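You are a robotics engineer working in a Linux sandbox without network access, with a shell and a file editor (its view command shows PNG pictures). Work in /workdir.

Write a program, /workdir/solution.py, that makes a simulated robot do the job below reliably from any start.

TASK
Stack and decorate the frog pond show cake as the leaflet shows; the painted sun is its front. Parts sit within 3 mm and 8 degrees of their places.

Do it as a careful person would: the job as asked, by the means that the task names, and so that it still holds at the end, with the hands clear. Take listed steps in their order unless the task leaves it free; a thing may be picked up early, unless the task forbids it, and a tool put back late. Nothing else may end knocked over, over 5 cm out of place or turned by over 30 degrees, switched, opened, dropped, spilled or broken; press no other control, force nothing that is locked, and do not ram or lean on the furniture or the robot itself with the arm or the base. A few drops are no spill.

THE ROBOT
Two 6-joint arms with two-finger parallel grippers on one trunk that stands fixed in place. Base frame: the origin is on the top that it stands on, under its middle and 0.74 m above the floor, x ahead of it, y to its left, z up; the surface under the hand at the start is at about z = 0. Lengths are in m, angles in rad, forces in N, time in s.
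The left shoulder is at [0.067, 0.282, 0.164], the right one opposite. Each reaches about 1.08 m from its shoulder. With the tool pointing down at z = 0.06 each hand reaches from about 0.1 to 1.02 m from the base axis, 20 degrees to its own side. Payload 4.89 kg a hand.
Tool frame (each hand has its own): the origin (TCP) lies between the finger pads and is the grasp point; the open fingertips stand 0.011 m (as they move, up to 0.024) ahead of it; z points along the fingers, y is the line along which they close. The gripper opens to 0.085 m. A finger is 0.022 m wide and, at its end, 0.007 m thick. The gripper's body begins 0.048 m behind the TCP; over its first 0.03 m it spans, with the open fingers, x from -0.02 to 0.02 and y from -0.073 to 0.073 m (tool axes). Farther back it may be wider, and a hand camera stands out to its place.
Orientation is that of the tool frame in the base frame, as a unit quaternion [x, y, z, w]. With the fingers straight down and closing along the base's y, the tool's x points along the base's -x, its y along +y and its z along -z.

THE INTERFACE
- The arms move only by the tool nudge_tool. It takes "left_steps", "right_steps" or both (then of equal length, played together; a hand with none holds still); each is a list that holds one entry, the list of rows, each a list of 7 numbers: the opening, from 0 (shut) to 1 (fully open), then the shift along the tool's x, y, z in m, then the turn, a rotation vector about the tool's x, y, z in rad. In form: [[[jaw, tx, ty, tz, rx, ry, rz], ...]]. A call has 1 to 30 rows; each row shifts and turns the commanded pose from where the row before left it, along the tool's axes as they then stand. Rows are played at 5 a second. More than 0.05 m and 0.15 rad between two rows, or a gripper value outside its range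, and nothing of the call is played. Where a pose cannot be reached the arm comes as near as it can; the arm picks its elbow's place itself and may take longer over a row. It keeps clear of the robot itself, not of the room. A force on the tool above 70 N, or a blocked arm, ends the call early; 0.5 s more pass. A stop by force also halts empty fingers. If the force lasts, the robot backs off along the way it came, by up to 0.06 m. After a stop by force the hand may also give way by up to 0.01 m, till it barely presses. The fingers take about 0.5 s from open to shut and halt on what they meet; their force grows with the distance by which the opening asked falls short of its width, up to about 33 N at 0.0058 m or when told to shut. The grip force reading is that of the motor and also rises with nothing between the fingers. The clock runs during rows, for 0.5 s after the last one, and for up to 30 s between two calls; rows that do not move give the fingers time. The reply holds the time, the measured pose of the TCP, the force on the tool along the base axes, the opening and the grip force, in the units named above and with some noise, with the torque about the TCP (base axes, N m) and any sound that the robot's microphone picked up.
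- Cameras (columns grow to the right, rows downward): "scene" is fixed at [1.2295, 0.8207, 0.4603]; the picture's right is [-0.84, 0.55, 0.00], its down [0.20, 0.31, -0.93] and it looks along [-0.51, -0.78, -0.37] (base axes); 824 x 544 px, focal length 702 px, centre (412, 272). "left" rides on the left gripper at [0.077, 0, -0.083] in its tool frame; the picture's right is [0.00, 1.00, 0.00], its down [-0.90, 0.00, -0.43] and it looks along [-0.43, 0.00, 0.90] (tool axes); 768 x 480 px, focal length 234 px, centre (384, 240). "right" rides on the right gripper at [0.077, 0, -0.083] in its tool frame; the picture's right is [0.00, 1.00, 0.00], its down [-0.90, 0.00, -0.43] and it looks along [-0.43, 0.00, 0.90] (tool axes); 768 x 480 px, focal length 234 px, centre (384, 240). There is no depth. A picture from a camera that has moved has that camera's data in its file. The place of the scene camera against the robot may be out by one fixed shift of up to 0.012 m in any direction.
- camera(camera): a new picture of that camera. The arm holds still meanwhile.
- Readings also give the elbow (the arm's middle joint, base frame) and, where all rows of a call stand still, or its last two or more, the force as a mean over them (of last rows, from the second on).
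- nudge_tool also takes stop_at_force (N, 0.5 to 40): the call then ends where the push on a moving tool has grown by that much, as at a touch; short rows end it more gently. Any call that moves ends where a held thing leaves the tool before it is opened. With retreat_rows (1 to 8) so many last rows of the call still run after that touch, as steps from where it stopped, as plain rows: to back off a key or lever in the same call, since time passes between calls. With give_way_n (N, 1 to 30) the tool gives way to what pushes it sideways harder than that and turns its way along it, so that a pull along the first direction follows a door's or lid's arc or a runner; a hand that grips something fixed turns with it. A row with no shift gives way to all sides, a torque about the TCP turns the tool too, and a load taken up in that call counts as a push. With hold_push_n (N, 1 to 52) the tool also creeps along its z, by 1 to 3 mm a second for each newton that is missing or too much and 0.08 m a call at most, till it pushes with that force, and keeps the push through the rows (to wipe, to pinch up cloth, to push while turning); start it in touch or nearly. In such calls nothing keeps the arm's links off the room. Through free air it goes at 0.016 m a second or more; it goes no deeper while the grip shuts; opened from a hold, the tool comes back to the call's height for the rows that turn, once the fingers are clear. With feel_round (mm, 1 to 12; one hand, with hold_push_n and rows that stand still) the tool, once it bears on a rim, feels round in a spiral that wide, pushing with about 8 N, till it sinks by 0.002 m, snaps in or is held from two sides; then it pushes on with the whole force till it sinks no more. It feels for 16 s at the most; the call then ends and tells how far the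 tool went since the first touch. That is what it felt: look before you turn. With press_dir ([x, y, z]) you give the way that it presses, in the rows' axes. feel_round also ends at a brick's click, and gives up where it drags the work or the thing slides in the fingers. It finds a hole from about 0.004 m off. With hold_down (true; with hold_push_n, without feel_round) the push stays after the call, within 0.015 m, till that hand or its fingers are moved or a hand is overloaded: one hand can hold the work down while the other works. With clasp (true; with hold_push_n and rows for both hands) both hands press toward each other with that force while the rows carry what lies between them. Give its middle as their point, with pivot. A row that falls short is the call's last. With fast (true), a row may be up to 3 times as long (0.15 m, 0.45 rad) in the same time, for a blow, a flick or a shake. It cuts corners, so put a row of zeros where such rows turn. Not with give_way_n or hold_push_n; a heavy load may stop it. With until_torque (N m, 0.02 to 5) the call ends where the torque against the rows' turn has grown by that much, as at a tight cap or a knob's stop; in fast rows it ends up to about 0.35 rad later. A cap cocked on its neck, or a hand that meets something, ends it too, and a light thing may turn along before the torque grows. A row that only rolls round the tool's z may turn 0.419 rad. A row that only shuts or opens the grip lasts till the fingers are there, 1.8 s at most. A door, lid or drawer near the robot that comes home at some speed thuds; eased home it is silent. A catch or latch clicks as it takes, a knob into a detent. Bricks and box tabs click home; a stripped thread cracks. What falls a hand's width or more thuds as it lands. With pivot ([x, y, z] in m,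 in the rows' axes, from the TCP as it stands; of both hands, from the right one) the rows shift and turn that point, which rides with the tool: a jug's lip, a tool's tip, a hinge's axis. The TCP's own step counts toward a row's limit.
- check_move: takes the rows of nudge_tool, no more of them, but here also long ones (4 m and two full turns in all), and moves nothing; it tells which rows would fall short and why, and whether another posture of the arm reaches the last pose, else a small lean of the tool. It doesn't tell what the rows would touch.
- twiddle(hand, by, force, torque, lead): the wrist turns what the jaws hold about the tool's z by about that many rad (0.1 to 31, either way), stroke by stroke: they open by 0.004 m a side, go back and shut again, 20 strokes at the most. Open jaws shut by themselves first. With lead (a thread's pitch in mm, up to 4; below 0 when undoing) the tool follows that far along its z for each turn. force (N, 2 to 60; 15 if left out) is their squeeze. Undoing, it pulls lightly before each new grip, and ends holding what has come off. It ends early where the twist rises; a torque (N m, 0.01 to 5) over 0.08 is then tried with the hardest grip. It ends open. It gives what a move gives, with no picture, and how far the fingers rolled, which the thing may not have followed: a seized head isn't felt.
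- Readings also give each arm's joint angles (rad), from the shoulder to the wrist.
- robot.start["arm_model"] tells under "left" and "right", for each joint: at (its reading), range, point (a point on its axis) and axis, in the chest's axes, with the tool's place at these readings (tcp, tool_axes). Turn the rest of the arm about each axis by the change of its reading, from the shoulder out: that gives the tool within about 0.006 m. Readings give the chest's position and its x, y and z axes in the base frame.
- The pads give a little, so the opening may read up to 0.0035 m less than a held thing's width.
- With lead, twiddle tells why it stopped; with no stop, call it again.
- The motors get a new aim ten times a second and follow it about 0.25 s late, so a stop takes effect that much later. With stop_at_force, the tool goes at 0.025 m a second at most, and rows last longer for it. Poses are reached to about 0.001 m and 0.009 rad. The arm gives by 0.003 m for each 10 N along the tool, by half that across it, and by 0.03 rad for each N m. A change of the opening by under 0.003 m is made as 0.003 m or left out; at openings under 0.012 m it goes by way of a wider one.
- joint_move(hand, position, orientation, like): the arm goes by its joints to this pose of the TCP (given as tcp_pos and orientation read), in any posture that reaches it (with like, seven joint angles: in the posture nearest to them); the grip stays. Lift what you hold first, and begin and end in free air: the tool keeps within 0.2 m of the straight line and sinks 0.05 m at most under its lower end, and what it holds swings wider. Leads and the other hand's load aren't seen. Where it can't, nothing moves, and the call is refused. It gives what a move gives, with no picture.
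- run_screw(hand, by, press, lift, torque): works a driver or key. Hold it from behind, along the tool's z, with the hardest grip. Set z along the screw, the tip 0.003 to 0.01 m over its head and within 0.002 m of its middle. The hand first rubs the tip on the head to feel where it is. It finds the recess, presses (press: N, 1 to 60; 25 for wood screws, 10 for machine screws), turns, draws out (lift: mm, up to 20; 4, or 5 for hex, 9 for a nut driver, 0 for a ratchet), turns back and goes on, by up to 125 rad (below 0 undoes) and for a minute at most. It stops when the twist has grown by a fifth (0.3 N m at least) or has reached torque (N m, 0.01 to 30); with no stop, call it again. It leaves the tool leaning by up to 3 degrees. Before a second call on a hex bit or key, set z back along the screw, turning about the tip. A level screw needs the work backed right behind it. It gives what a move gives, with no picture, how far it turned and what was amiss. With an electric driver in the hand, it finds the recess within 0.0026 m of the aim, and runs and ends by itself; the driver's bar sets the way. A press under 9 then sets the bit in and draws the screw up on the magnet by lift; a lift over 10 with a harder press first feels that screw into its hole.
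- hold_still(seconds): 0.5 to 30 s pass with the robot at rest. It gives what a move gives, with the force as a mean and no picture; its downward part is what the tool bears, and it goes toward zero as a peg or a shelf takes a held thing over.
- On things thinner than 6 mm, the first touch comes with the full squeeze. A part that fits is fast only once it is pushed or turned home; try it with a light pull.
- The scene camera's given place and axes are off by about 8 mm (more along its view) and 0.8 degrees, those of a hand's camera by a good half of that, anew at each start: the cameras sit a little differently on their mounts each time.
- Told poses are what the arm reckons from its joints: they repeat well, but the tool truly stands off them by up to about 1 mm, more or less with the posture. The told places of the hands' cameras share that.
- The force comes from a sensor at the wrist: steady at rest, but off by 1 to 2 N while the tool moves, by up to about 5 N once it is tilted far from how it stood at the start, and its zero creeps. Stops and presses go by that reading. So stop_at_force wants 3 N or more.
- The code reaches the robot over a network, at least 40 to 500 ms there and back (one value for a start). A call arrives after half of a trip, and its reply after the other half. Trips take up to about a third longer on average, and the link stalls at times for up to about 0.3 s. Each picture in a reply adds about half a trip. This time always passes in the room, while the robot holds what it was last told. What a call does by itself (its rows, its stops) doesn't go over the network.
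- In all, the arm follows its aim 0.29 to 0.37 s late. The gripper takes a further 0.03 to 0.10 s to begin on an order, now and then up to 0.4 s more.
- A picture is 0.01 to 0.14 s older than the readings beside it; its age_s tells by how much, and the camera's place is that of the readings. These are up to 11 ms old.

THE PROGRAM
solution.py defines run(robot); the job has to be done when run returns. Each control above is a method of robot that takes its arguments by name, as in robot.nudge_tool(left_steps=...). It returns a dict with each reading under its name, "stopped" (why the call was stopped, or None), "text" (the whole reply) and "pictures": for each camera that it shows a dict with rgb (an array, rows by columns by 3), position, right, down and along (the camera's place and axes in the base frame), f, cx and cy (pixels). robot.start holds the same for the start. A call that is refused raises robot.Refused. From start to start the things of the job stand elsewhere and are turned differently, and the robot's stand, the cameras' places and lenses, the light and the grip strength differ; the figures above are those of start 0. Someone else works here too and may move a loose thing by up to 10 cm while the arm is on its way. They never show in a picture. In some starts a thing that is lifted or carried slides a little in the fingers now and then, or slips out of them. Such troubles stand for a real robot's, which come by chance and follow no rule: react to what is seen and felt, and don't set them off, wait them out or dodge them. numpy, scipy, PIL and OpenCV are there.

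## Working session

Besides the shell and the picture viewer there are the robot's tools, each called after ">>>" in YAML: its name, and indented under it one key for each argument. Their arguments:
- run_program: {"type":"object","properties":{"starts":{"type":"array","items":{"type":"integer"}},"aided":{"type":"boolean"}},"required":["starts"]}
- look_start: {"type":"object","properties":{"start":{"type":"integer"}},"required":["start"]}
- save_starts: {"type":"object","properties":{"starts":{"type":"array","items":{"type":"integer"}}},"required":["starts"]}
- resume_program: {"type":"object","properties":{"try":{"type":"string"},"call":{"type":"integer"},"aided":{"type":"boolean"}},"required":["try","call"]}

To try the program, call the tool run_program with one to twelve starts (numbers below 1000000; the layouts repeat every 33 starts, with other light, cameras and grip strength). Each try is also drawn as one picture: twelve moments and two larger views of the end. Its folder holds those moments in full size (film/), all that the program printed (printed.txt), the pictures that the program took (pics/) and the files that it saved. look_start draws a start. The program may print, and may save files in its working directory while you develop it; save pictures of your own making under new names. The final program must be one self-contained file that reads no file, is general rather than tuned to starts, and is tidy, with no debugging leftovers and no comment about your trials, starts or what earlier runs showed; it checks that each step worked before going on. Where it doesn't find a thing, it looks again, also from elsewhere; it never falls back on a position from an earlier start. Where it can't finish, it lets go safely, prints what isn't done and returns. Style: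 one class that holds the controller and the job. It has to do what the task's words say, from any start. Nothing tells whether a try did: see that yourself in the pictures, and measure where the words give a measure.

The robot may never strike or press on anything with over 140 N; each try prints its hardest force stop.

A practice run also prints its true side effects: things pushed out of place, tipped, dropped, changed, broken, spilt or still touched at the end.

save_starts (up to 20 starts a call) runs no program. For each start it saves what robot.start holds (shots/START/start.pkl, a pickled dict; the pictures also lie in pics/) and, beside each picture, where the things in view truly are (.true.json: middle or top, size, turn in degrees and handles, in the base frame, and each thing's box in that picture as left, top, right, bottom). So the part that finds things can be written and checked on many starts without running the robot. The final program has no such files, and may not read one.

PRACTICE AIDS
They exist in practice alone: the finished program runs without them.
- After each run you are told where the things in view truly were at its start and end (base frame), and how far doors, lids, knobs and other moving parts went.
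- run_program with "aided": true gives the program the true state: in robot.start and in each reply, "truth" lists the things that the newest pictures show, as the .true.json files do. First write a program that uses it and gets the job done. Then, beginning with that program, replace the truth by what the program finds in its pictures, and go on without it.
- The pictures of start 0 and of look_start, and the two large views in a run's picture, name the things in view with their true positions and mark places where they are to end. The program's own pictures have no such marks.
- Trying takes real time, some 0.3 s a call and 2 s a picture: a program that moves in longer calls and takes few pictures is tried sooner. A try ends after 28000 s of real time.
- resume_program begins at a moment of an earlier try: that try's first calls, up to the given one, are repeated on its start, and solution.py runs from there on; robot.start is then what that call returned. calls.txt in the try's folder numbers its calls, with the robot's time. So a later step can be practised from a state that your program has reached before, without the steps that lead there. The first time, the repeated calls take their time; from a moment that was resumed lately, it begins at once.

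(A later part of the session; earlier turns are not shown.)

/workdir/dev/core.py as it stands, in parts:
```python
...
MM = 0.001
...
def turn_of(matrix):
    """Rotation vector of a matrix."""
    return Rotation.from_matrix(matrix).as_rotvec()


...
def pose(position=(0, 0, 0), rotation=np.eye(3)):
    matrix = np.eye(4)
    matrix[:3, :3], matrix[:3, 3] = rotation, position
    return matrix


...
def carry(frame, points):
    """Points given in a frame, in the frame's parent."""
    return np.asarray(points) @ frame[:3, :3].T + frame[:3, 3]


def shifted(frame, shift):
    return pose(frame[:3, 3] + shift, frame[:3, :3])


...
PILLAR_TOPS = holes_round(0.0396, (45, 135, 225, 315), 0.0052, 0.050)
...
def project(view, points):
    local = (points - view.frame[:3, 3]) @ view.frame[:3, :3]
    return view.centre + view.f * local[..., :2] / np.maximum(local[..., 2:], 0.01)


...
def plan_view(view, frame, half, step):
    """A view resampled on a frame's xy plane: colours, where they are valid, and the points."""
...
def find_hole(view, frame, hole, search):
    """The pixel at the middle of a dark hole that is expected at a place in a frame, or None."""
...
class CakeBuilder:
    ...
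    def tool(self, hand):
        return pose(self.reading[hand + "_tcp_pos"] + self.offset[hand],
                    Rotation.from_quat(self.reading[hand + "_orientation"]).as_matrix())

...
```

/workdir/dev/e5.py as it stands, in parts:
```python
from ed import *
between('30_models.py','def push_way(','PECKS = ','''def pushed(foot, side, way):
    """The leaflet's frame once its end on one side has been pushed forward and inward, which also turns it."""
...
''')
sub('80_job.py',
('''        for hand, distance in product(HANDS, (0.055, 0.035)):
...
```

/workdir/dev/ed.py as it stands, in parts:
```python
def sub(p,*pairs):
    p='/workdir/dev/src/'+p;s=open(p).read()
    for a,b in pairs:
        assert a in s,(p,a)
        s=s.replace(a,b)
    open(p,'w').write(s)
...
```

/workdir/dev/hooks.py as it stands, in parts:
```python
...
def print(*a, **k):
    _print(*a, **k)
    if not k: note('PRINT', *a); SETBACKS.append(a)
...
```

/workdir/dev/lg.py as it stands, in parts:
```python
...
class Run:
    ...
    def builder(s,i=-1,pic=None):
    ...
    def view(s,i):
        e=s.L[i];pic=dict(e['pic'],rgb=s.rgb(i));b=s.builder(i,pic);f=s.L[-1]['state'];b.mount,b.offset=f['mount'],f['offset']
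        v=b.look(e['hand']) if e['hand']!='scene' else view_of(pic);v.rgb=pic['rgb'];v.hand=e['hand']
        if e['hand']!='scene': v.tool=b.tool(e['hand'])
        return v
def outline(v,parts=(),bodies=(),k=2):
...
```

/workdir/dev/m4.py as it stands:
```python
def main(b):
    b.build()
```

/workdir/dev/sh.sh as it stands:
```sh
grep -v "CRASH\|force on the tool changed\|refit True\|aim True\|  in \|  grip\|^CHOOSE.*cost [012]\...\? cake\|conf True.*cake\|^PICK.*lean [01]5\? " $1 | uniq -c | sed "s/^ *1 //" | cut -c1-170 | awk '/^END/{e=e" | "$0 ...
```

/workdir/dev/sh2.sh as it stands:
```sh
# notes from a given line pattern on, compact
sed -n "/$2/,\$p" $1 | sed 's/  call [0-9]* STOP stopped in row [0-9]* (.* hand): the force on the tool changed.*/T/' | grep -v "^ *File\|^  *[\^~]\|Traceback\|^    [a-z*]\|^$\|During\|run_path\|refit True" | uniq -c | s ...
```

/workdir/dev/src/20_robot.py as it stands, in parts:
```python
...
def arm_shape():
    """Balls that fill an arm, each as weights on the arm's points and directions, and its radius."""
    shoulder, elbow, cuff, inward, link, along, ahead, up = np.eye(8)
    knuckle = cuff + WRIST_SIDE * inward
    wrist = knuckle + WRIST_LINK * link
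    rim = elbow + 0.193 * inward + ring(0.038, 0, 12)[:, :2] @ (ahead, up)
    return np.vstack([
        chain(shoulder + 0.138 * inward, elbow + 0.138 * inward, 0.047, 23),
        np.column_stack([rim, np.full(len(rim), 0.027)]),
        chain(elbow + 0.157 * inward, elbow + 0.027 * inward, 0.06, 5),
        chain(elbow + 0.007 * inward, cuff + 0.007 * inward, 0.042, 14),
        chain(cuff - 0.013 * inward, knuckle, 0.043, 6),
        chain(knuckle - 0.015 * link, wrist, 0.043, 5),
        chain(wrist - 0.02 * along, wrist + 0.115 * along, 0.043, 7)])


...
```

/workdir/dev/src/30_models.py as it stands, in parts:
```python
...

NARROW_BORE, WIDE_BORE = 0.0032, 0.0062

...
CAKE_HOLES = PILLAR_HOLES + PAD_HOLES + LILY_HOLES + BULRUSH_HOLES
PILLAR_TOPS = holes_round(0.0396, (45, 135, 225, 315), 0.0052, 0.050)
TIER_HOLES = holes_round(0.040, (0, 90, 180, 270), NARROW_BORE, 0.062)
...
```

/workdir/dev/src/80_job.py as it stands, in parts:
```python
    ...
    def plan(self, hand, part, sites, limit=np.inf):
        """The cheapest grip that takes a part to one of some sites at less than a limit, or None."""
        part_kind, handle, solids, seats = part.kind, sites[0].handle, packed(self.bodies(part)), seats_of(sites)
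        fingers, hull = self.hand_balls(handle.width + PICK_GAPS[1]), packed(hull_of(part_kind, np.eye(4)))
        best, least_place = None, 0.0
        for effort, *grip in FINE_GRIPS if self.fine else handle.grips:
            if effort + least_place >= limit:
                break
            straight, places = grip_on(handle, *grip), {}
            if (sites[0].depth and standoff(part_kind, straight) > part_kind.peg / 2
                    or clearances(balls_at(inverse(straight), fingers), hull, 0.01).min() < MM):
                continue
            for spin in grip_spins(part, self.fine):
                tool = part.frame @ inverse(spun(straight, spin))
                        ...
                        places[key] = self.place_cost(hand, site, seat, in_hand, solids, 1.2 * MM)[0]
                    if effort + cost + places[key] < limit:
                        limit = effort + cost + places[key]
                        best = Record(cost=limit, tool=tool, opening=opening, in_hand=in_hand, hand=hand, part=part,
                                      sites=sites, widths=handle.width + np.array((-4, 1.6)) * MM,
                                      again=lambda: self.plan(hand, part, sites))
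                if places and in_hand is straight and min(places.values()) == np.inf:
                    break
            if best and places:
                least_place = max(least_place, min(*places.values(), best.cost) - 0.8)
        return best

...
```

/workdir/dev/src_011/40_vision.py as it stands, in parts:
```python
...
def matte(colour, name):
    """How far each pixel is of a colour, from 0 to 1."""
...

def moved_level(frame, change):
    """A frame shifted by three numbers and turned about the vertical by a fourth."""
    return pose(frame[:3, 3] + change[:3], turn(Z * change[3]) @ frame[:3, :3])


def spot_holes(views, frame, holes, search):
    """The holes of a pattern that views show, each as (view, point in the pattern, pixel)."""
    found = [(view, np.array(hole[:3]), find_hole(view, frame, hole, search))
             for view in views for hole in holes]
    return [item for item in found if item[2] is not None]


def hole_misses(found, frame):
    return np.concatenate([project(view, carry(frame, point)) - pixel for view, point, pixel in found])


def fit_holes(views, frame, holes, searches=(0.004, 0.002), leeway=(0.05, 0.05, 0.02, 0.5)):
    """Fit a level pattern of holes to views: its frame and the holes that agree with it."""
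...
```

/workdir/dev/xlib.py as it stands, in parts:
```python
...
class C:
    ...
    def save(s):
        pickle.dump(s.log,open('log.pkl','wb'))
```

```bash
cd /workdir/dev; python - <<'E'
from ed import *
sub('80_job.py',("""        best, least_place = None, 0.0
""","""        best, least_place, place_costs = None, 0.0, []
"""),("""            if best and places:
                least_place = max(least_place, min(*places.values(), best.cost) - 0.8)
""","""            place_costs += places.values()
            least_place = max(min(place_costs) - 0.8, 0) if best else 0
"""))
sub('20_robot.py',("knuckle, 0.043, 6)","knuckle, 0.047, 6)"))
E
sh mk.sh m4.py; cat dry.py dryall.sh; sh sh2.sh ../runs/017_start57/notes.txt "PICK.*middle" 26; cat > d1.py <<'E'
from lg import *
r=Run('017_start57')
ims=[]
for i in (79,80,81,89,91,92):
    v=r.view(i);b=r.builder(i);h=v.hand;p=b.held[h]
    im=outline(v,[],k=1)[:, 134:634].copy()
    for hole in PILLAR_TOPS:
        c=project(v,carry(b.cake.frame,np.array(hole[:3])))-(134,0);cv2.circle(im,tuple(int(x) for x in c.round()),1,(255,0,0),-1)
    ims.append(im); print(i,h,r.L[i]['by'],v.tool[:3,3],np.degrees(turn_of(v.tool[:3,:3])).round(0),b.cake.frame[:3,3])
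Image.fromarray(np.vstack([np.hstack(ims[:3]),np.hstack(ims[3:])])).save('/workdir/v/a.png')
E
python d1.py
```

```text
from wl import *
SAVE=1
def dry(w,edit=None):
    b=world(w);out=[];T=time.process_time()
    if edit: edit(b)
    for h in HANDS: b.reading[h+'_tcp_pos']=b.parking(h)[:3,3];b.reading[h+'_orientation']=[0,1,0,0]
    for ns,(sites,b.marks) in enumerate(b.steps()):
        k=sites[0].kind
        for n in range(4+len(sites)):
            S=b.vacant(sites)
            if not S: break
            t=time.process_time()
            pl=b.choose(S)
            if pl is None:
                if SAVE: pickle.dump(dict(step=ns,parts=[{**vars(p),'kind':p.kind.name} for p in b.parts]),open(f'/workdir/dev/stuck{w}_{k.name[:5].strip()}.pkl','wb'))
                L=[p for p in b.loose() if p.kind is k]
                out.append('**NO %s %s t%.0f'%(k.name,[(p.frame[:2,3].round(2).tolist(),int(deg(p.frame))) for p in L[:3]],time.process_time()-t))
                for p,s in zip(L,S): p.frame=s.base.frame@s.seat
                b.vacant(sites);break
            t=time.process_time()-t;p=pl.part
            c,site,seat=min(((b.place_cost(pl.hand,s,seat,pl.in_hand,packed(b.bodies(p)),1.2*MM),s,seat) for s,seat in seats_of(pl.sites)),key=lambda x:x[0])
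            where='' if site.base is b.cake else 'BOARD' if site.depth else 'TABLE'
            if pl.cost>5 or where or t>10: out.append('%s %s%s d%d l%d c%.0f%s%s'%(pl.hand[0],k.name[-6:],where,deg(p.frame),180-deg(pl.in_hand),pl.cost,' sh' if c[1]>0.006 else '',' t%.0f'%t if t>10 else ''))
            p.frame=seat
            if where=='TABLE':
                t=min((0,*k.lying),key=lambda t:abs(t-deg(seat)));a=seat[:3,2];c=carry(seat,Z*k.seen_at)
                f=pose(c,turn(Z*np.arctan2(a[1],a[0]))@turn(Y*np.radians(t)))@pose(-Z*k.seen_at);p.frame=shifted(f,-Z*lowest(k,f))
        else: out.append('**LOOP '+k.name)
    print(w,'x%.2f'%b.cake.frame[0,3],' | '.join(out).replace('[','').replace(']',''),'cpu',round(time.process_time()-T),flush=True)
if __name__=='__main__':
    for w in sys.argv[1:]: dry(int(w))
export OMP_NUM_THREADS=1 OPENBLAS_NUM_THREADS=1
echo ${@:-1 7 24 25 26 28 31 32 17 8 29 2 3 4 5 6 9 10 11 12 13 16 19 20 21 22 23 27 30} | tr ' ' '\n' | xargs -P2 -n1 python dry.py 2>&1 | sort -n | cut -c1-260 | tail -32
PICK 342-354 pic78 right middle tier [ 448.6 -419.1    0.2] 0.0 sc 0.87 lean 30 spin 15 gap 12.0 Fz -1.0
      2   aim False [0. 0. 0.]
PRINT setback: the place for the middle tier does not show
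      2   aim False [0. 0. 0.]
PRINT setback: the place for the middle tier does not show
      2   aim False [0. 0. 0.]
PRINT setback: the place for the middle tier does not show
FORGET 374 pic84 middle tier [ 448.8 -419.2    0.6] 0.87
SEARCH 378 pic86 missing [] t 782
CHOOSE right middle tier [ 449.6 -419.2   -0.5] 0.8 cost 0.64 cake cpu 197
PICK 378-386 pic88 right middle tier [ 448.2 -419.6    0.9] 0.0 sc 0.96 lean 30 spin 120 gap 12.0 Fz -2.6
      2   aim False [0. 0. 0.]
PRINT setback: the place for the middle tier does not show
  aim True [-0.2  0.7 -0.1]
  grip pic92 [-0.1  0.1  0.2] [-0. -0. -0.] sc 0.97
  in [-0.4  0.2  0.9] F [1.3 1.6 0.8] calls 6
  conf True pic93 0.97 [0. 0. 0.] cake t 832
CHOOSE right small tier [ 775.6 -202.9   -0. ] 1.1 cost 0.06 cake cpu 199
PICK 404-415 pic95 right small tier [ 776.1 -203.6    0. ] 0.0 sc 0.95 lean 0 spin 135 gap 54.7 Fz -1.3
  grip pic96 [ 0.  -0.1  4.6] [ 0.  0. -0.] sc 0.92
  aim True [-0.3 -1.4  0. ]
  in [ 0.6  0.4 -0.7] F [-1.3  0.3  2.8] calls 6
  conf True pic97 0.89 [0. 0. 0.] cake t 872
CHOOSE left frog [451.5 357.2  -0.6] 2.5 cost 0.4 cake cpu 200
PICK 426-438 pic99 left frog [451.5 355.6   0. ] 0.0 sc 0.93 lean 0 spin -150 gap 34.3 Fz -1.0
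  grip pic100 [0.  0.8 3.1] [-0.1  0.  -0.8] sc 0.89
79 right ['put', 'aim_from_aside', 'look_at', 'look'] [0.6904 0.0978 0.3227] [-41. 161.   6.] [0.6169 0.0593 0.082 ]
80 right ['put', 'aim_from_aside', 'look_at', 'look'] [0.5751 0.1787 0.2937] [ 147. -104.    0.] [0.6169 0.0593 0.082 ]
81 right ['put', 'aim_from_aside', 'look_at', 'look'] [0.6904 0.0999 0.3209] [-42. 161.   5.] [0.6169 0.0593 0.082 ]
89 right ['put', 'aim_from_aside', 'look_at', 'look'] [0.6862 0.1012 0.3186] [-42. 161.   5.] [0.6169 0.0593 0.082 ]
91 right ['put', 'aim_from_aside', 'look_at', 'look'] [0.6897 0.0986 0.3206] [-41. 161.   6.] [0.6169 0.0593 0.082 ]
92 right ['carry_out', 'deliver', 'put', 'look'] [0.6185 0.0532 0.2632] [ -93. -123.  -25.] [0.6166 0.0601 0.0819]
```

View /workdir/v/a.png

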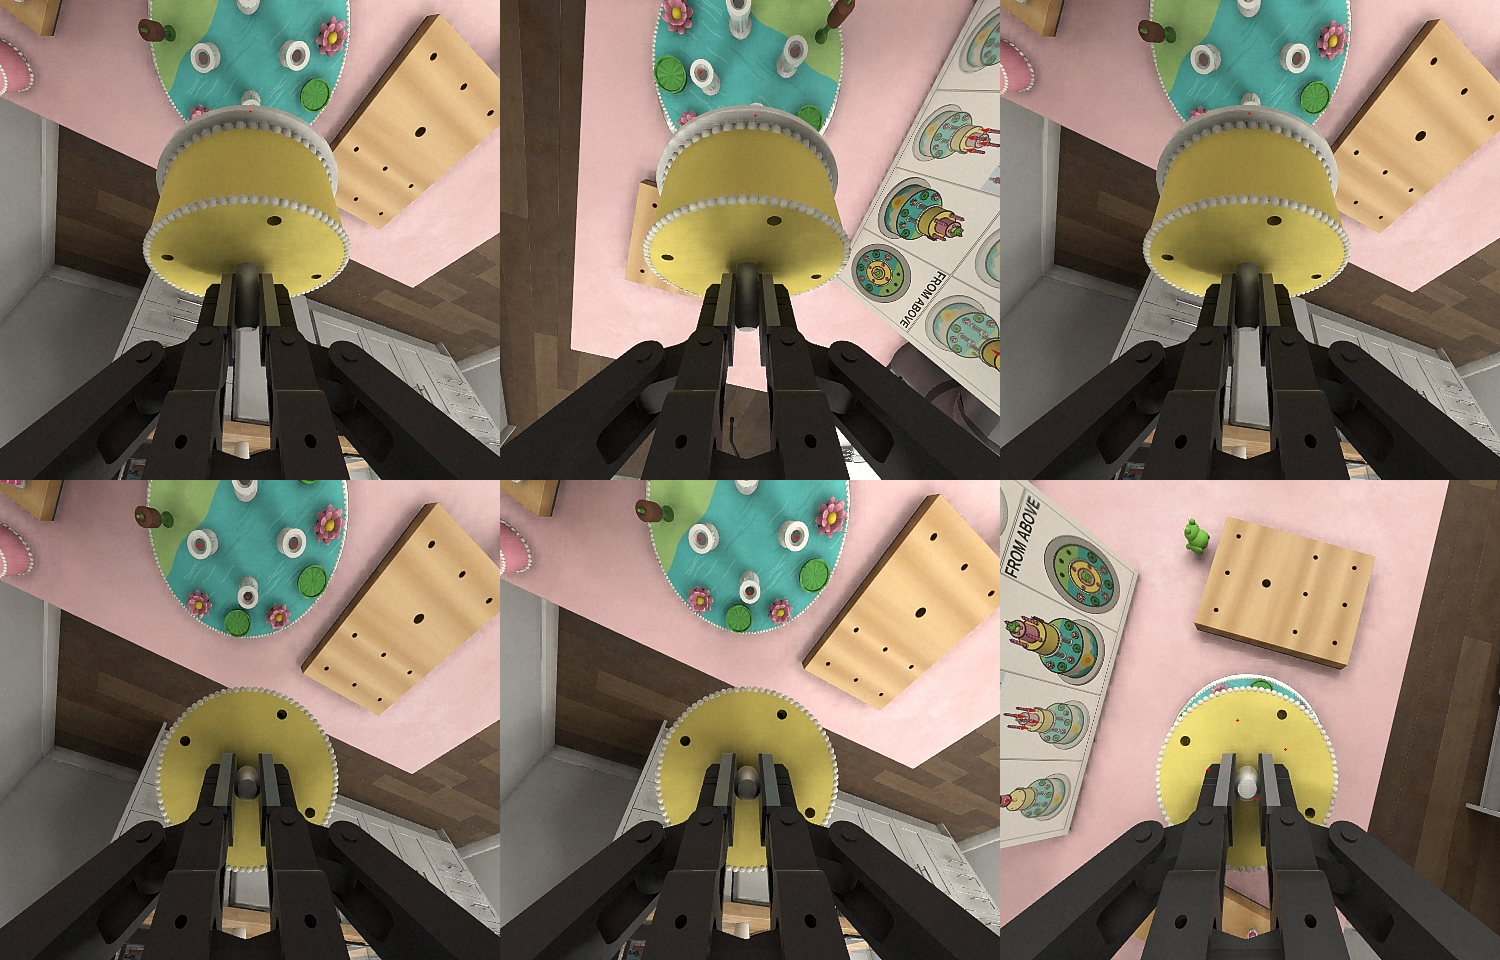

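```bash
cd /workdir/dev; cat > d6.py <<'E'
from lg import *
rows=[]
for name in sorted(glob.glob('/workdir/runs/01[157]_*')):
    r=Run(name.split('/')[-1])
    I=[i for i,e in enumerate(r.L) if e['hand'] and 'aim_from_aside' in e['by'] and e['state']['held'][e['hand']] is not None and e['state']['parts'][e['state']['held'][e['hand']]]['kind']=='middle tier']
    if not I: continue
    v=r.view(I[0]);b=r.builder(I[0]);row=[];n=0
    for hole in PILLAR_TOPS:
        col,valid,pts=plan_view(v,b.cake.frame@pose(hole[:3]),(0.0112,0.0112),0.3*MM)
        br=col[...,2];g=np.percentile(br,75);ok=find_hole(v,b.cake.frame,hole,0.004) is not None;n+=ok
        im=np.dstack([np.clip(br/g*200,0,255).astype(np.uint8)]*3)[:75,:75].copy()
        if not ok: im[:6]=(255,0,0)
        row.append(im)
    rows.append(np.hstack(row)); print(name[-11:],n,end='; ')
while len(rows)%4: rows.append(rows[0]*0)
Image.fromarray(np.vstack([np.hstack([np.pad(x,((2,2),(6,6),(0,0))) for x in rows[i:i+4]]) for i in range(0,len(rows),4)])).save('/workdir/v/a.png')
E
python d6.py
```

```text
011_start35 1; 011_start36 2; 011_start38 3; 011_start39 3; 011_start41 3; 011_start42 2; 011_start43 0; 011_start45 2; 015_start47 1; 015_start48 2; 015_start50 1; 015_start51 1; 017_start52 3; 017_start57 0; 017_start60 1; 017_start67 3; 017_start73 0; /workdir/dev/d6.py:11: RuntimeWarning: divide by zero encountered in divide
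  im=np.dstack([np.clip(br/g*200,0,255).astype(np.uint8)]*3)[:75,:75].copy()
/workdir/dev/d6.py:11: RuntimeWarning: invalid value encountered in divide
  im=np.dstack([np.clip(br/g*200,0,255).astype(np.uint8)]*3)[:75,:75].copy()
/workdir/dev/d6.py:11: RuntimeWarning: invalid value encountered in cast
  im=np.dstack([np.clip(br/g*200,0,255).astype(np.uint8)]*3)[:75,:75].copy()
```

View /workdir/v/a.png

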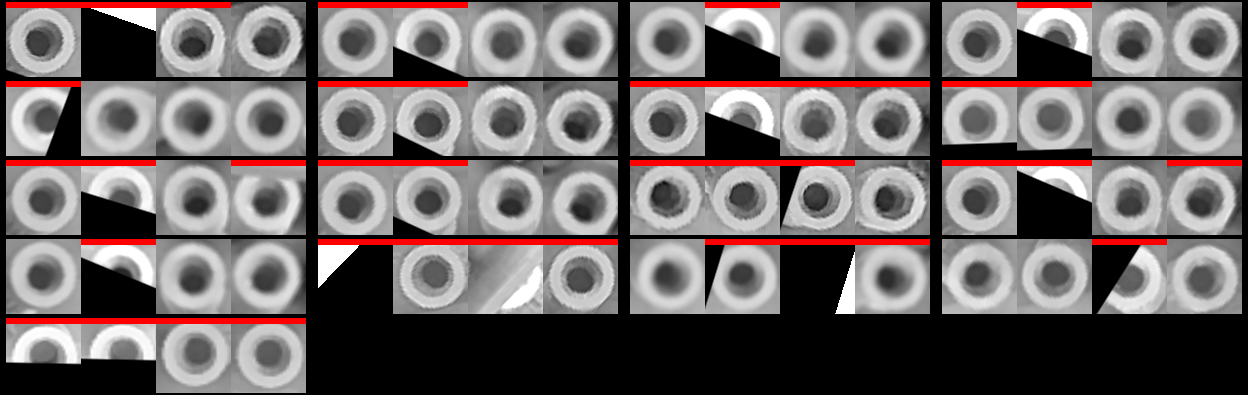

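```bash
cd /workdir/dev; python - <<'E'
from ed import *
sub('30_models.py',("NARROW_BORE, WIDE_BORE = 0.0032, 0.0062","NARROW_BORE, WIDE_BORE, SOCKET_BORE = 0.0032, 0.0062, 0.0066"),("315), 0.0052, 0.050)","315), SOCKET_BORE, 0.050)"))
sub('40_vision.py',("""def moved_level(""",'''def find_socket(view, frame, hole, search):
    """Like find_hole, for the shallow socket in a pillar's top, which is known by the white ring round it."""
    *place, bore = hole
    step, edge = 0.3 * MM, 30
    colour, valid, points = plan_view(view, frame @ pose(place), (edge * step + search,) * 2, step)
    bright = colour[..., 2] * matte(colour, "white") * valid
    image = np.clip(bright / (np.percentile(bright, 90) + 0.01), 0.6, 1).astype(np.float32)
    radii = np.hypot(*np.mgrid[-edge:edge + 1, -edge:edge + 1]) * step
    rim, disc = np.clip((radii - bore) / MM + 0.5, 0, 1).astype(np.float32), radii < edge * step
    match = np.nan_to_num(cv2.matchTemplate(image, rim, cv2.TM_CCOEFF_NORMED, mask=disc.astype(np.float32)), posinf=0)
    row, column = np.unravel_index(match.argmax(), match.shape)
    inside = 0 < min(row, column) and max(row, column) < len(match) - 1
    if inside and match.max() > 0.7 and valid[row:, column:][:len(disc), :len(disc)][disc].all():
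        return project(view, points[row + edge, column + edge])
    return None


def moved_level('''),
("""    found = [(view, np.array(hole[:3]), find_hole(view, frame, hole, search))
""","""    found = [(view, np.array(hole[:3]), (find_socket if hole[3] == SOCKET_BORE else find_hole)(view, frame, hole, search))
"""))
E
sh mk.sh m4.py; cat > d6.py <<'E'
from lg import *
for name in sorted(glob.glob('/workdir/runs/01[157]_*')):
    r=Run(name.split('/')[-1])
    I=[i for i,e in enumerate(r.L) if e['hand'] and 'aim_from_aside' in e['by'] and e['state']['held'][e['hand']] is not None and e['state']['parts'][e['state']['held'][e['hand']]]['kind']=='middle tier']
    for i in I[:2]:
        v=r.view(i);b=r.builder(i)
        f,found=fit_holes([v],b.cake.frame,PILLAR_TOPS,leeway=(0.004,0.004,0.0002,0.003))
        f2,found2=fit_holes([v],shifted(b.cake.frame,np.array([0.005,-0.004,0])),PILLAR_TOPS,(0.009,0.003))
        f3,found3=fit_holes([v],shifted(b.cake.frame,np.array([0.02,-0.025,0])),PILLAR_TOPS,(0.009,0.003))
        print(name[-7:],len(found),((f-b.cake.frame)[:2,3]*1e3).round(1),np.abs(hole_misses(found,f)).max().round(2) if found else '',len(found2),len(found3),end=' | ')
E
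python d6.py
```

```text
start35 3 [-0.1 -0.2] 0.67 3 0 | start36 3 [-0.3 -0.1] 0.42 3 0 | start38 3 [-0.3  0.1] 0.35 3 0 | start39 3 [-0.4  0.3] 0.8 3 0 | start41 3 [ 0.2 -0.2] 0.24 3 0 | start42 3 [-0.5 -0.2] 0.35 3 0 | start43 3 [-0.7 -0.7] 0.32 3 0 | start43 4 [-0.   0.2] 0.2 4 0 | start45 3 [-0.3 -0.9] 0.95 3 0 | start47 3 [-0.3  0.4] 0.43 3 0 | start48 4 [-0.9  0.6] 0.63 4 0 | start50 3 [0.6 0.2] 0.4 3 0 | start51 3 [-0.2 -0.2] 0.31 3 0 | start52 3 [0.3 0.1] 0.24 3 0 | start57 2 [-0.4  0.1] 0.13 2 0 | start57 2 [-0.4 -0.2] 0.28 2 0 | start60 2 [0.5 0.4] 0.38 2 0 | start67 3 [0.  0.2] 0.38 3 0 | start73 2 [0.4 0.5] 0.23 2 0 | start73 3 [-0.3  0.2] 0.87 3 0 | 
```

```bash
cd /workdir/dev; time sh dryall.sh 25 26 28 31 32 17 8 29 2 3 19 20
```

```text
2 x0.78 l ly padTABLE d180 l150 c12 t10 | r candle d0 l15 c4 sh t18 cpu 48
3 x0.78 r pillarTABLE d90 l135 c20 | l frogBOARD d0 l15 c25 | r candle d0 l20 c4 t25 | l candle d0 l25 c2 t25 cpu 78
8 x0.83 r candle d0 l20 c5 sh t21 | l candle d0 l20 c3 t18 cpu 66
17 x0.84 l candle d0 l20 c5 t29 cpu 63
19 x0.79 **NO lily pad (0.98, 0.05, 0) t2 | l r lily d90 l60 c6 sh | l candle d0 l25 c2 t23 cpu 47
20 x0.79 **NO small tier (0.96, -0.25, 90) t1 cpu 30
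25 x0.65  cpu 36
26 x0.63  cpu 35
28 x0.69 l r lilyTABLE d180 l125 c8 cpu 31
29 x0.81 l ly pad d0 l45 c6 | r candle d0 l20 c5 sh t23 | l candle d0 l25 c2 t12 cpu 63
31 x0.61  cpu 40
32 x0.59 l r lily d0 l60 c10 sh | l frog d0 l60 c6 cpu 32
real	4m58.142s
user	9m35.625s
sys	0m0.832s
```

>>> run_program:
  starts: [53,54,55,56,58,59]

```text
start 53: the program ran to its end; ended at 1007 s after 497 calls; force stops 0; side effects: none; picture: runs/018_start53/film.png
truly, at the start (base frame, m): show cake base middle [0.787, -0.018, 0.041], turned 87.0 degrees; middle cake tier middle [0.73, -0.395, 0.047], turned -7.0 degrees; small cake tier middle [0.956, -0.219, 0.023], turned -13.0 degrees; cake candle middle [0.876, -0.237, 0.043], turned 90.0 degrees; cake candle middle [0.876, -0.183, 0.043], turned 90.0 degrees; cake candle middle [0.822, -0.237, 0.043], turned 90.0 degrees; cake candle middle [0.822, -0.183, 0.043], turned 90.0 degrees; cake pillar middle [0.626, -0.184, 0.034], turned 140.0 degrees; cake pillar middle [0.944, -0.281, 0.034], turned -90.0 degrees; cake pillar middle [0.598, -0.268, 0.034], turned 120.0 degrees; cake pillar middle [0.629, 0.06, 0.034], turned 175.0 degrees; sugar lily pad middle [0.628, 0.272, 0.014], turned -168.0 degrees; sugar lily pad middle [0.921, 0.14, 0.014], turned 88.0 degrees; sugar lily pad middle [0.825, 0.45, 0.014], turned 92.0 degrees; sugar water lily middle [0.766, 0.158, 0.009], turned -159.0 degrees; sugar water lily middle [0.657, 0.401, 0.018], turned 97.0 degrees
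truly, at the end (base frame, m): show cake base middle [0.787, -0.018, 0.041], turned 87.0 degrees; middle cake tier middle [0.786, -0.017, 0.171], turned -2.0 degrees; small cake tier middle [0.785, -0.017, 0.209], turned -16.0 degrees; cake candle middle [0.825, -0.019, 0.204], turned 42.0 degrees; cake candle middle [0.784, -0.057, 0.204], turned 118.0 degrees; cake candle middle [0.787, 0.023, 0.204], turned 133.0 degrees; cake candle middle [0.745, -0.015, 0.204], turned 58.0 degrees; cake pillar middle [0.76, 0.011, 0.098], turned 137.0 degrees; cake pillar middle [0.813, -0.047, 0.098], turned -93.0 degrees; cake pillar middle [0.757, -0.044, 0.098], turned 117.0 degrees; cake pillar middle [0.816, 0.009, 0.098], turned 171.0 degrees; sugar lily pad middle [0.791, 0.059, 0.078], turned 173.0 degrees; sugar lily pad middle [0.861, 0.003, 0.078], turned 116.0 degrees; sugar lily pad middle [0.829, -0.083, 0.078], turned -31.0 degrees; sugar water lily middle [0.835, 0.042, 0.082], turned -123.0 degrees; sugar water lily middle [0.784, -0.095, 0.082], turned 80.0 degrees
setback: the left hand was stopped: stopped in row 4 (left hand): the held thing left the tool; the commanded pose is now the measured one

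start 54: the program ran to its end; ended at 1227 s after 502 calls; force stops 0; side effects: none; picture: runs/018_start54/film.png
truly, at the start (base frame, m): show cake base middle [0.785, 0.055, 0.041], turned 90.0 degrees; middle cake tier middle [0.66, -0.362, 0.047], turned 22.0 degrees; small cake tier middle [0.868, -0.314, 0.023], turned 103.0 degrees; cake candle middle [0.884, -0.198, 0.043], turned 95.0 degrees; cake candle middle [0.879, -0.144, 0.043], turned 95.0 degrees; cake candle middle [0.83, -0.203, 0.043], turned 95.0 degrees; cake candle middle [0.825, -0.149, 0.043], turned 95.0 degrees; cake pillar middle [0.958, -0.199, 0.034], turned 90.0 degrees; cake pillar middle [0.69, -0.097, 0.034], turned -127.0 degrees; cake pillar middle [0.667, -0.214, 0.034], turned 18.0 degrees; cake pillar middle [0.892, -0.406, 0.034], turned 32.0 degrees; sugar lily pad middle [0.75, 0.492, 0.014], turned 148.0 degrees; sugar lily pad middle [0.963, 0.053, 0.014], turned -31.0 degrees; sugar lily pad middle [0.807, 0.451, 0.014], turned 12.0 degrees; sugar water lily middle [0.887, 0.456, 0.018], turned -171.0 degrees; sugar water lily middle [0.655, 0.225, 0.018], turned -72.0 degrees
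truly, at the end (base frame, m): show cake base middle [0.784, 0.055, 0.041], turned 90.0 degrees; middle cake tier middle [0.784, 0.056, 0.171], turned -180.0 degrees; small cake tier middle [0.784, 0.057, 0.209], turned 120.0 degrees; cake candle middle [0.743, 0.056, 0.204], turned 66.0 degrees; cake candle middle [0.823, 0.057, 0.204], turned 50.0 degrees; cake candle middle [0.783, 0.096, 0.204], turned 129.0 degrees; cake pillar middle [0.812, 0.028, 0.098], turned 90.0 degrees; cake pillar middle [0.812, 0.084, 0.098], turned -142.0 degrees; cake pillar middle [0.756, 0.083, 0.098], turned 18.0 degrees; cake pillar middle [0.756, 0.027, 0.098], turned 32.0 degrees; sugar lily pad middle [0.783, 0.132, 0.078], turned 45.0 degrees; sugar lily pad middle [0.83, -0.007, 0.078], turned 90.0 degrees; sugar lily pad middle [0.857, 0.079, 0.078], turned -17.0 degrees; sugar water lily middle [0.858, 0.031, 0.082], turned -179.0 degrees; sugar water lily middle [0.785, -0.022, 0.082], turned -84.0 degrees; sugar water lily middle [0.829, 0.118, 0.082], turned -141.0 degrees
setback: the lily pad is not where it was

start 55: the program ran to its end; ended at 948 s after 471 calls; force stops 0; side effects: none; picture: runs/018_start55/film.png
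truly, at the start (base frame, m): show cake base middle [0.74, 0.065, 0.041], turned 88.0 degrees; middle cake tier middle [0.656, -0.328, 0.047], turned 93.0 degrees; small cake tier middle [0.925, -0.108, 0.023], turned -108.0 degrees; cake candle middle [0.839, -0.162, 0.043], turned 91.0 degrees; cake candle middle [0.838, -0.108, 0.043], turned 91.0 degrees; cake candle middle [0.785, -0.163, 0.043], turned 91.0 degrees; cake candle middle [0.784, -0.109, 0.043], turned 91.0 degrees; cake pillar middle [0.78, -0.253, 0.034], turned 6.0 degrees; cake pillar middle [0.585, -0.011, 0.034], turned -123.0 degrees; cake pillar middle [0.596, -0.089, 0.034], turned 147.0 degrees; cake pillar middle [0.811, -0.312, 0.034], turned 29.0 degrees; sugar lily pad middle [0.912, 0.047, 0.014], turned -49.0 degrees; sugar lily pad middle [0.579, 0.199, 0.014], turned 143.0 degrees; sugar lily pad middle [0.806, 0.436, 0.014], turned -76.0 degrees; sugar water lily middle [0.688, 0.496, 0.018], turned 99.0 degrees; sugar water lily middle [0.579, 0.337, 0.018], turned -78.0 degrees
truly, at the end (base frame, m): show cake base middle [0.74, 0.064, 0.041], turned 88.0 degrees; middle cake tier middle [0.652, -0.326, 0.047], turned 101.0 degrees; small cake tier middle [0.925, -0.108, 0.023], turned -108.0 degrees; cake candle middle [0.839, -0.162, 0.043], turned 91.0 degrees; cake candle middle [0.838, -0.108, 0.043], turned 91.0 degrees; cake candle middle [0.785, -0.163, 0.043], turned 91.0 degrees; cake candle middle [0.784, -0.109, 0.043], turned 91.0 degrees; cake pillar middle [0.711, 0.037, 0.098], turned 1.0 degrees; cake pillar middle [0.769, 0.092, 0.098], turned 99.0 degrees; cake pillar middle [0.713, 0.093, 0.098], turned 85.0 degrees; cake pillar middle [0.767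, 0.035, 0.098], turned 27.0 degrees; sugar lily pad middle [0.814, 0.085, 0.078], turned -35.0 degrees; sugar lily pad middle [0.743, 0.142, 0.078], turned 129.0 degrees; sugar lily pad middle [0.783, 0.001, 0.078], turned -48.0 degrees; sugar water lily middle [0.788, 0.125, 0.082], turned -118.0 degrees; sugar water lily middle [0.812, 0.038, 0.082], turned -80.0 degrees
setback: the pillar does not show in the hand
setback: the pillar does not show in the hand
setback: the pillar does not show in the hand
setback: the pillar does not show in the hand
setback: the pillar does not show in the hand
setback: the place for the middle tier does not show
setback: nothing bears the part
setback: the middle tier does not show in the hand
setback: the right hand was stopped: stopped in row 4 (right hand): the held thing left the tool; the commanded pose is now the measured one
setback: the right hand was stopped: stopped in row 5 (right hand): the arm was blocked; the commanded pose is now the measured one
setback: the right hand was stopped: stopped in row 6 (right hand): the arm was blocked (forearm on something outside); the commanded pose is now the measured one
setback: the right hand was stopped: stopped in row 15 (right hand): the arm was blocked (forearm on something outside); the commanded pose is now the measured one
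^^^^^^^^^^^^^^^^^^^^^^^^^^^^^^^^^^^^^^^^^^^^^^^^^^
  File "solution.py", line 2238, in f
    if s.b.reading['time'] > 2100 or len(SETBACKS) > 11: raise RuntimeError('practice cap')
                                                         ^^^^^^^^^^^^^^^^^^^^^^^^^^^^^^^^^^
RuntimeError: practice cap

start 56: the program ran to its end; ended at 1078 s after 545 calls; force stops 0; side effects: none; picture: runs/018_start56/film.png
truly, at the start (base frame, m): show cake base middle [0.744, 0.059, 0.041], turned 90.0 degrees; middle cake tier middle [0.759, -0.346, 0.047], turned 126.0 degrees; small cake tier middle [0.892, -0.319, 0.023], turned -24.0 degrees; cake candle middle [0.893, -0.203, 0.043], turned 89.0 degrees; cake candle middle [0.894, -0.149, 0.043], turned 89.0 degrees; cake candle middle [0.839, -0.202, 0.043], turned 89.0 degrees; cake candle middle [0.84, -0.148, 0.043], turned 89.0 degrees; cake pillar middle [0.588, -0.293, 0.034], turned 127.0 degrees; cake pillar middle [0.931, -0.028, 0.034], turned -101.0 degrees; cake pillar middle [0.984, -0.103, 0.034], turned 46.0 degrees; cake pillar middle [0.639, -0.111, 0.034], turned -10.0 degrees; sugar lily pad middle [0.917, 0.096, 0.014], turned -70.0 degrees; sugar lily pad middle [0.617, 0.233, 0.014], turned 64.0 degrees; sugar lily pad middle [0.647, 0.344, 0.014], turned -45.0 degrees; sugar water lily middle [0.985, 0.33, 0.018], turned 21.0 degrees; sugar water lily middle [0.913, 0.158, 0.018], turned -23.0 degrees
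truly, at the end (base frame, m): show cake base middle [0.743, 0.061, 0.041], turned 90.0 degrees; middle cake tier middle [0.742, 0.062, 0.171], turned -180.0 degrees; small cake tier middle [0.743, 0.062, 0.209], turned -23.0 degrees; cake candle middle [0.782, 0.062, 0.204], turned 44.0 degrees; cake candle middle [0.742, 0.021, 0.204], turned 120.0 degrees; cake candle middle [0.742, 0.102, 0.204], turned 119.0 degrees; cake candle middle [0.702, 0.061, 0.204], turned 44.0 degrees; cake pillar middle [0.714, 0.033, 0.098], turned 128.0 degrees; cake pillar middle [0.714, 0.089, 0.098], turned -100.0 degrees; cake pillar middle [0.77, 0.089, 0.098], turned 47.0 degrees; cake pillar middle [0.771, 0.033, 0.098], turned -11.0 degrees; sugar lily pad middle [0.816, 0.084, 0.078], turned -56.0 degrees; sugar lily pad middle [0.742, 0.138, 0.078], turned -19.0 degrees; sugar lily pad middle [0.787, -0.001, 0.078], turned -120.0 degrees; sugar water lily middle [0.788, 0.123, 0.082], turned -58.0 degrees; sugar water lily middle [0.742, -0.016, 0.082], turned -7.0 degrees
setback: the lily pad is not where it was

start 58: the program ran to its end; ended at 971 s after 480 calls; force stops 0; side effects: none; picture: runs/018_start58/film.png
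truly, at the start (base frame, m): show cake base middle [0.648, 0.049, 0.041], turned -179.0 degrees; middle cake tier middle [0.714, -0.337, 0.047], turned -102.0 degrees; small cake tier middle [0.858, -0.302, 0.023], turned -67.0 degrees; cake candle middle [0.771, -0.195, 0.043], turned 88.0 degrees; cake candle middle [0.773, -0.141, 0.043], turned 88.0 degrees; cake candle middle [0.717, -0.193, 0.043], turned 88.0 degrees; cake candle middle [0.719, -0.139, 0.043], turned 88.0 degrees; cake pillar middle [0.846, 0.06, 0.034], turned -176.0 degrees; cake pillar middle [0.504, -0.265, 0.034], turned -132.0 degrees; cake pillar middle [0.841, -0.155, 0.034], turned 14.0 degrees; cake pillar middle [0.892, -0.2, 0.034], turned -77.0 degrees; sugar lily pad middle [0.488, 0.38, 0.014], turned 105.0 degrees; sugar lily pad middle [0.753, 0.21, 0.014], turned -26.0 degrees; sugar lily pad middle [0.78, 0.462, 0.014], turned 84.0 degrees; sugar water lily middle [0.808, 0.12, 0.018], turned -111.0 degrees; sugar water lily middle [0.541, 0.448, 0.018], turned 26.0 degrees
truly, at the end (base frame, m): show cake base middle [0.648, 0.049, 0.041], turned -179.0 degrees; middle cake tier middle [0.647, 0.049, 0.171], turned 1.0 degrees; small cake tier middle [0.647, 0.048, 0.209], turned -66.0 degrees; cake candle middle [0.686, 0.05, 0.204], turned 63.0 degrees; cake candle middle [0.647, 0.009, 0.204], turned 164.0 degrees; cake candle middle [0.646, 0.089, 0.204], turned 149.0 degrees; cake candle middle [0.606, 0.048, 0.204], turned 90.0 degrees; cake pillar middle [0.619, 0.076, 0.098], turned -174.0 degrees; cake pillar middle [0.62, 0.02, 0.098], turned -138.0 degrees; cake pillar middle [0.675, 0.077, 0.098], turned 16.0 degrees; cake pillar middle [0.676, 0.021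, 0.098], turned -76.0 degrees; sugar lily pad middle [0.709, 0.095, 0.078], turned 106.0 degrees; sugar lily pad middle [0.623, 0.121, 0.078], turned -25.0 degrees; sugar lily pad middle [0.571, 0.047, 0.078], turned 85.0 degrees; sugar water lily middle [0.67, 0.123, 0.082], turned 175.0 degrees; sugar water lily middle [0.585, 0.093, 0.082], turned -48.0 degrees
setback: the right hand was stopped: stopped in row 4 (right hand): the held thing left the tool; the commanded pose is now the measured one

start 59: the program ran to its end; ended at 986 s after 477 calls; force stops 0; side effects: none; picture: runs/018_start59/film.png
truly, at the start (base frame, m): show cake base middle [0.631, 0.075, 0.041], turned -85.0 degrees; middle cake tier middle [0.458, -0.398, 0.047], turned -154.0 degrees; small cake tier middle [0.701, -0.279, 0.023], turned 143.0 degrees; cake candle middle [0.676, -0.187, 0.043], turned 90.0 degrees; cake candle middle [0.676, -0.133, 0.043], turned 90.0 degrees; cake candle middle [0.622, -0.187, 0.043], turned 90.0 degrees; cake candle middle [0.622, -0.133, 0.043], turned 90.0 degrees; cake pillar middle [0.446, -0.169, 0.034], turned 63.0 degrees; cake pillar middle [0.718, -0.348, 0.034], turned -167.0 degrees; cake pillar middle [0.469, -0.068, 0.034], turned 172.0 degrees; cake pillar middle [0.785, -0.118, 0.034], turned 159.0 degrees; sugar lily pad middle [0.767, 0.251, 0.014], turned -11.0 degrees; sugar lily pad middle [0.427, 0.272, 0.014], turned -158.0 degrees; sugar lily pad middle [0.632, 0.506, 0.014], turned 108.0 degrees; sugar water lily middle [0.769, 0.306, 0.018], turned 167.0 degrees; sugar water lily middle [0.382, 0.403, 0.018], turned 171.0 degrees
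truly, at the end (base frame, m): show cake base middle [0.631, 0.075, 0.041], turned -85.0 degrees; middle cake tier middle [0.631, 0.074, 0.171], turned 96.0 degrees; small cake tier middle [0.631, 0.074, 0.209], turned 148.0 degrees; cake candle middle [0.672, 0.078, 0.204], turned 67.0 degrees; cake candle middle [0.636, 0.034, 0.204], turned 111.0 degrees; cake candle middle [0.627, 0.114, 0.204], turned 111.0 degrees; cake candle middle [0.592, 0.069, 0.204], turned 36.0 degrees; cake pillar middle [0.662, 0.05, 0.098], turned 63.0 degrees; cake pillar middle [0.606, 0.044, 0.098], turned -162.0 degrees; cake pillar middle [0.601, 0.1, 0.098], turned 176.0 degrees; cake pillar middle [0.656, 0.105, 0.098], turned 157.0 degrees; sugar lily pad middle [0.561, 0.044, 0.078], turned -5.0 degrees; sugar lily pad middle [0.581, 0.133, 0.078], turned 102.0 degrees; sugar lily pad middle [0.638, -0.002, 0.078], turned 129.0 degrees; sugar water lily middle [0.591, 0.008, 0.082], turned -169.0 degrees; sugar water lily middle [0.624, 0.152, 0.082], turned 143.0 degrees
```

```bash
cd /workdir/dev; for s in 53 54 56 58 59; do echo "== $s"; sh sh.sh ../runs/018_start$s/notes.txt | grep -v "^FORGET [34][0-9] \|^CHOOSE.*cost [345]\...\? cake\|^PICK.*lean [23]"; done; echo; sh sh2.sh ../runs/018_start55/notes.txt "PICK" 44; sh sh2.sh ../runs/018_start55/notes.txt "PICK.*middle" 30
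```

```text
== 53
SEARCH 42 pic18 missing [] t 119
  call 181 STOP stopped in row 4 (left hand): the held thing left the tool; the commanded pose is now the measured one
PRINT setback: the left hand was stopped: stopped in row 4 (left hand): the held thing left the tool; the commanded pose is now the measured one
FORGET 182 pic45 lily pad [824.4 448.5  39.6] 0.9
SEARCH 186 pic47 missing [] t 392
PICK 210-221 pic54 left water lily [766.  173.8   1.4] 65.0 sc 0.66 lean 60 spin 90 gap 27.2 Fz -0.6
PICK 403-415 pic91 right candle [ 874.9 -237.9   12. ] 0.0 sc 0.7 lean 10 spin 90 gap 10.0 Fz -0.6
PICK 430-441 pic97 right candle [ 821.1 -237.8   12. ] 0.0 sc 0.73 lean 10 spin 90 gap 10.0 Fz -0.3
PICK 454-465 pic102 right candle [ 874.9 -183.6   12. ] 0.0 sc 0.72 lean 5 spin 90 gap 10.0 Fz -0.5
cpu 143 sim 1007.2 calls 497 pics 110

== 54
FORGET 50 pic22 water lily [895.1 461.3   2.5] 0.48
SEARCH 50 pic22 missing [] t 154
      2 FORGET 167 pic45 lily pad [748.8 492.6   0. ] 0.9
PRINT setback: the lily pad is not where it was
SEARCH 172 pic47 missing [] t 433
PICK 192-200 pic53 left lily pad [962.4  52.8   0. ] 0.0 sc 0.84 lean 45 spin 90 gap 30.3 Fz 0.2
PICK 458-466 pic106 right candle [ 829.5 -201.7   11.9] 0.0 sc 0.67 lean 10 spin 90 gap 9.9 Fz -2.1
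PICK 477-488 pic110 right candle [ 883.4 -196.7   11.9] 0.0 sc 0.68 lean 5 spin 90 gap 9.9 Fz -2.3
cpu 201 sim 1226.9 calls 502 pics 114

== 56
SEARCH 46 pic20 missing [] t 132
      2 FORGET 161 pic43 lily pad [616.6 233.9   0. ] 0.91
PRINT setback: the lily pad is not where it was
SEARCH 166 pic45 missing [] t 340
CHOOSE left lily pad [640.8 295.3  27.9] 179.1 cost 8.47 TABLE cpu 84
PICK 166-177 pic47 left lily pad [641.  294.6  28. ] 180.0 sc 0.83 lean 135 spin 90 gap 6.1 Fz -0.2
PICK 480-489 pic104 right candle [ 838.5 -200.9   11.9] 0.0 sc 0.74 lean 10 spin 90 gap 9.9 Fz 0.5
PICK 502-511 pic109 right candle [ 893.5 -147.9   11.9] 0.0 sc 0.71 lean 5 spin 90 gap 9.9 Fz 0.4
cpu 197 sim 1078.2 calls 545 pics 117

== 58
SEARCH 46 pic20 missing [] t 125
  call 329 STOP stopped in row 4 (right hand): the held thing left the tool; the commanded pose is now the measured one
PRINT setback: the right hand was stopped: stopped in row 4 (right hand): the held thing left the tool; the commanded pose is now the measured one
FORGET 330 pic74 middle tier [ 718.3 -272.1  132.8] 0.97
SEARCH 334 pic76 missing [] t 676
cpu 168 sim 970.9 calls 480 pics 107

== 59
SEARCH 40 pic17 missing [] t 106
cpu 145 sim 985.8 calls 477 pics 102


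PICK 59-69 pic29 right pillar [ 811.6 -311.8    0. ] 0.0 sc 0.87 lean 0 spin 90 gap 20.3 Fz 0.0
  grip pic30 [ 0.  -0.5  0.5] [-0.  0.  0.] sc 0.88
  aim True [ 0.3  0.1 -0. ]
  in [ 0.2 -0.5 -0.4] F [-1.2 -1.   5.6] calls 8
  conf True pic31 0.96 [0. 0. 0.] cake t 238
CHOOSE right pillar [ 780.9 -252.6    1.1] 0.4 cost 0.03 cake cpu 111
PICK 82-93 pic33 right pillar [ 781.2 -252.4    0. ] 0.0 sc 0.91 lean 0 spin 90 gap 19.6 Fz -0.2
  grip pic34 [-0.  -0.2  1.7] [-0.  0. -0.] sc 0.86
  aim True [-0.4 -0.  -0. ]
T;  in [ 0.7 -0.1 -1.5] F [-0.8 -1.9  5.9] calls 5
  conf True pic35 0.81 [-0.  0.  0.] cake t 272
CHOOSE right pillar [596.5 -88.7   0.6] 0.6 cost 0.05 cake cpu 112
PICK 103-112 pic37 right pillar [596.8 -88.9   0. ] 0.0 sc 0.9 lean 0 spin 90 gap 19.2 Fz -0.3
      2 PRINT setback: the pillar does not show in the hand
  grip pic40 [0.  0.1 0.8] [-0.1  0.   0. ] sc 0.93
  aim True [ 0.3 -0.2 -0. ]
T;  in [-0.7  0.4 -0.6] F [-0.8 -1.1  7.3] calls 7
  conf True pic41 0.86 [0. 0. 0.] cake t 313
CHOOSE right pillar [584.9 -10.4   0.6] 0.7 cost 0.27 cake cpu 114
PICK 130-140 pic44 right pillar [585.5  -9.8   0. ] 0.0 sc 0.61 lean 15 spin 90 gap 20.3 Fz 0.5
      3 PRINT setback: the pillar does not show in the hand
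  grip pic48 [0.2 0.9 0.7] [-0.3 -0.   0.1] sc 0.94
  aim True [ 0.2  0.1 -0. ]
  in [-0.  -0.4 -0.3] F [-0.3 -0.4  1.3] calls 6
  conf True pic49 0.9 [0. 0. 0.] BOARD t 364
CHOOSE right pillar [ 730.5 -109.3    6.7] 0.0 cost 0.25 cake cpu 118
PICK 160-168 pic51 right pillar [ 730.3 -109.5    6.7] 0.0 sc 0.91 lean 15 spin 90 gap 19.6 Fz 0.3
  grip pic52 [-0.2  0.3  0.7] [-0.  0. -0.] sc 0.98
  aim True [-0.3  0.1  0. ]
T;  in [-0.1  0.1 -0.9] F [-1.8 -3.2  8.7] calls 7
  conf True pic53 0.94 [ 0. -0.  0.] cake t 398
CHOOSE left lily pad [912.8  46.5   0.2] 2.7 cost 2.73 cake cpu 120
PICK 180-192 pic55 left lily pad [913.2  47.4   0. ] 0.0 sc 0.91 lean 15 spin 90 gap 30.0 Fz 0.4
  grip pic56 [ 0.1 -0.2  0.5] [-0.1 -0.   0. ] sc 0.86
  aim True [-0.  -0.2 -0.1]
  in [ 0.  -0.8  1.5] F [ 1.  -0.2  1.6] calls 4
  conf True pic58 0.93 [ 0. -0.  0.] cake t 442
CHOOSE left lily pad [579.2 199.7   0.3] 1.6 cost 1.15 cake cpu 126
PICK 203-212 pic60 left lily pad [580.1 199.2   0. ] 0.0 sc 0.92 lean 0 spin 90 gap 30.0 Fz 0.4
  grip pic61 [ 0.  -0.2 -0.3] [-0. -0. -0.] sc 0.96
  aim True [ 0.1  0.1 -0.1]
  in [-0.4 -0.1  8.9] F [-0.2  0.1  1.6] calls 6
  conf True pic62 0.97 [0. 0. 0.] cake t 484
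CHOOSE left lily pad [805.4 435.1   0.2] 6.0 cost 1.29 cake cpu 137
PICK 400-409 pic93 right middle tier [ 656.3 -327.4    0. ] 0.0 sc 0.97 lean 15 spin 105 gap 12.0 Fz -1.0
      2   aim False [0. 0. 0.]
PRINT setback: the place for the middle tier does not show
  aim False [0. 0. 0.]
  aim True [-0.1  0.2  0.2]
  grip pic98 [-4.6 -0.3 16.6] [0.1 0.  0. ] sc 0.64
PRINT setback: nothing bears the part
  aim False [0. 0. 0.]
  aim True [0.1 0.2 0.2]
PRINT setback: the middle tier does not show in the hand
T;FORGET 440 pic101 middle tier [ 656.6 -327.1  -14.2] 0.28
SEARCH 444 pic103 missing [] t 892
CHOOSE right middle tier [ 657.4 -328.6   -0.6] 1.1 cost 0.25 cake cpu 181
  call 455 STOP stopped in row 4 (right hand): the held thing left the tool; the commanded pose is now the measured one
PRINT setback: the right hand was stopped: stopped in row 4 (right hand): the held thing left the tool; the commanded pose is now the measur
FORGET 456 pic105 middle tier [ 655.5 -328.4   41.3] 0.97
SEARCH 460 pic107 missing [] t 920
CHOOSE right middle tier [ 654.  -326.3   -0.7] 1.1 cost 0.32 cake cpu 184
  call 463 STOP stopped in row 5 (right hand): the arm was blocked; the commanded pose is now the measured one
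PRINT setback: the right hand was stopped: stopped in row 5 (right hand): the arm was blocked; the commanded pose is now the measured one
CHOOSE right middle tier [ 652.5 -326.3   -0. ] 0.0 cost 0.39 cake cpu 186
  call 467 STOP stopped in row 6 (right hand): the arm was blocked (forearm on something outside); the commanded pose is now the measured on
PRINT setback: the right hand was stopped: stopped in row 6 (right hand): the arm was blocked (forearm on something outside); the commanded 
CHOOSE right middle tier [ 652.5 -326.     0. ] 0.0 cost 0.34 cake cpu 187
  call 471 STOP stopped in row 15 (right hand): the arm was blocked (forearm on something outside); the commanded pose is now the measured o
PRINT setback: the right hand was stopped: stopped in row 15 (right hand): the arm was blocked (forearm on something outside); the commanded
        **{hand + "_steps": [[[float(value) for value in (jaw, *row)] for row in rows]]}, **options)
RuntimeError: practice cap
PRINT ^^^^^^^^^^^^^^^^^^^^^^^^^^^^^^^^^^^^^^^^^^^^^^^^^^
RuntimeError: practice cap
```

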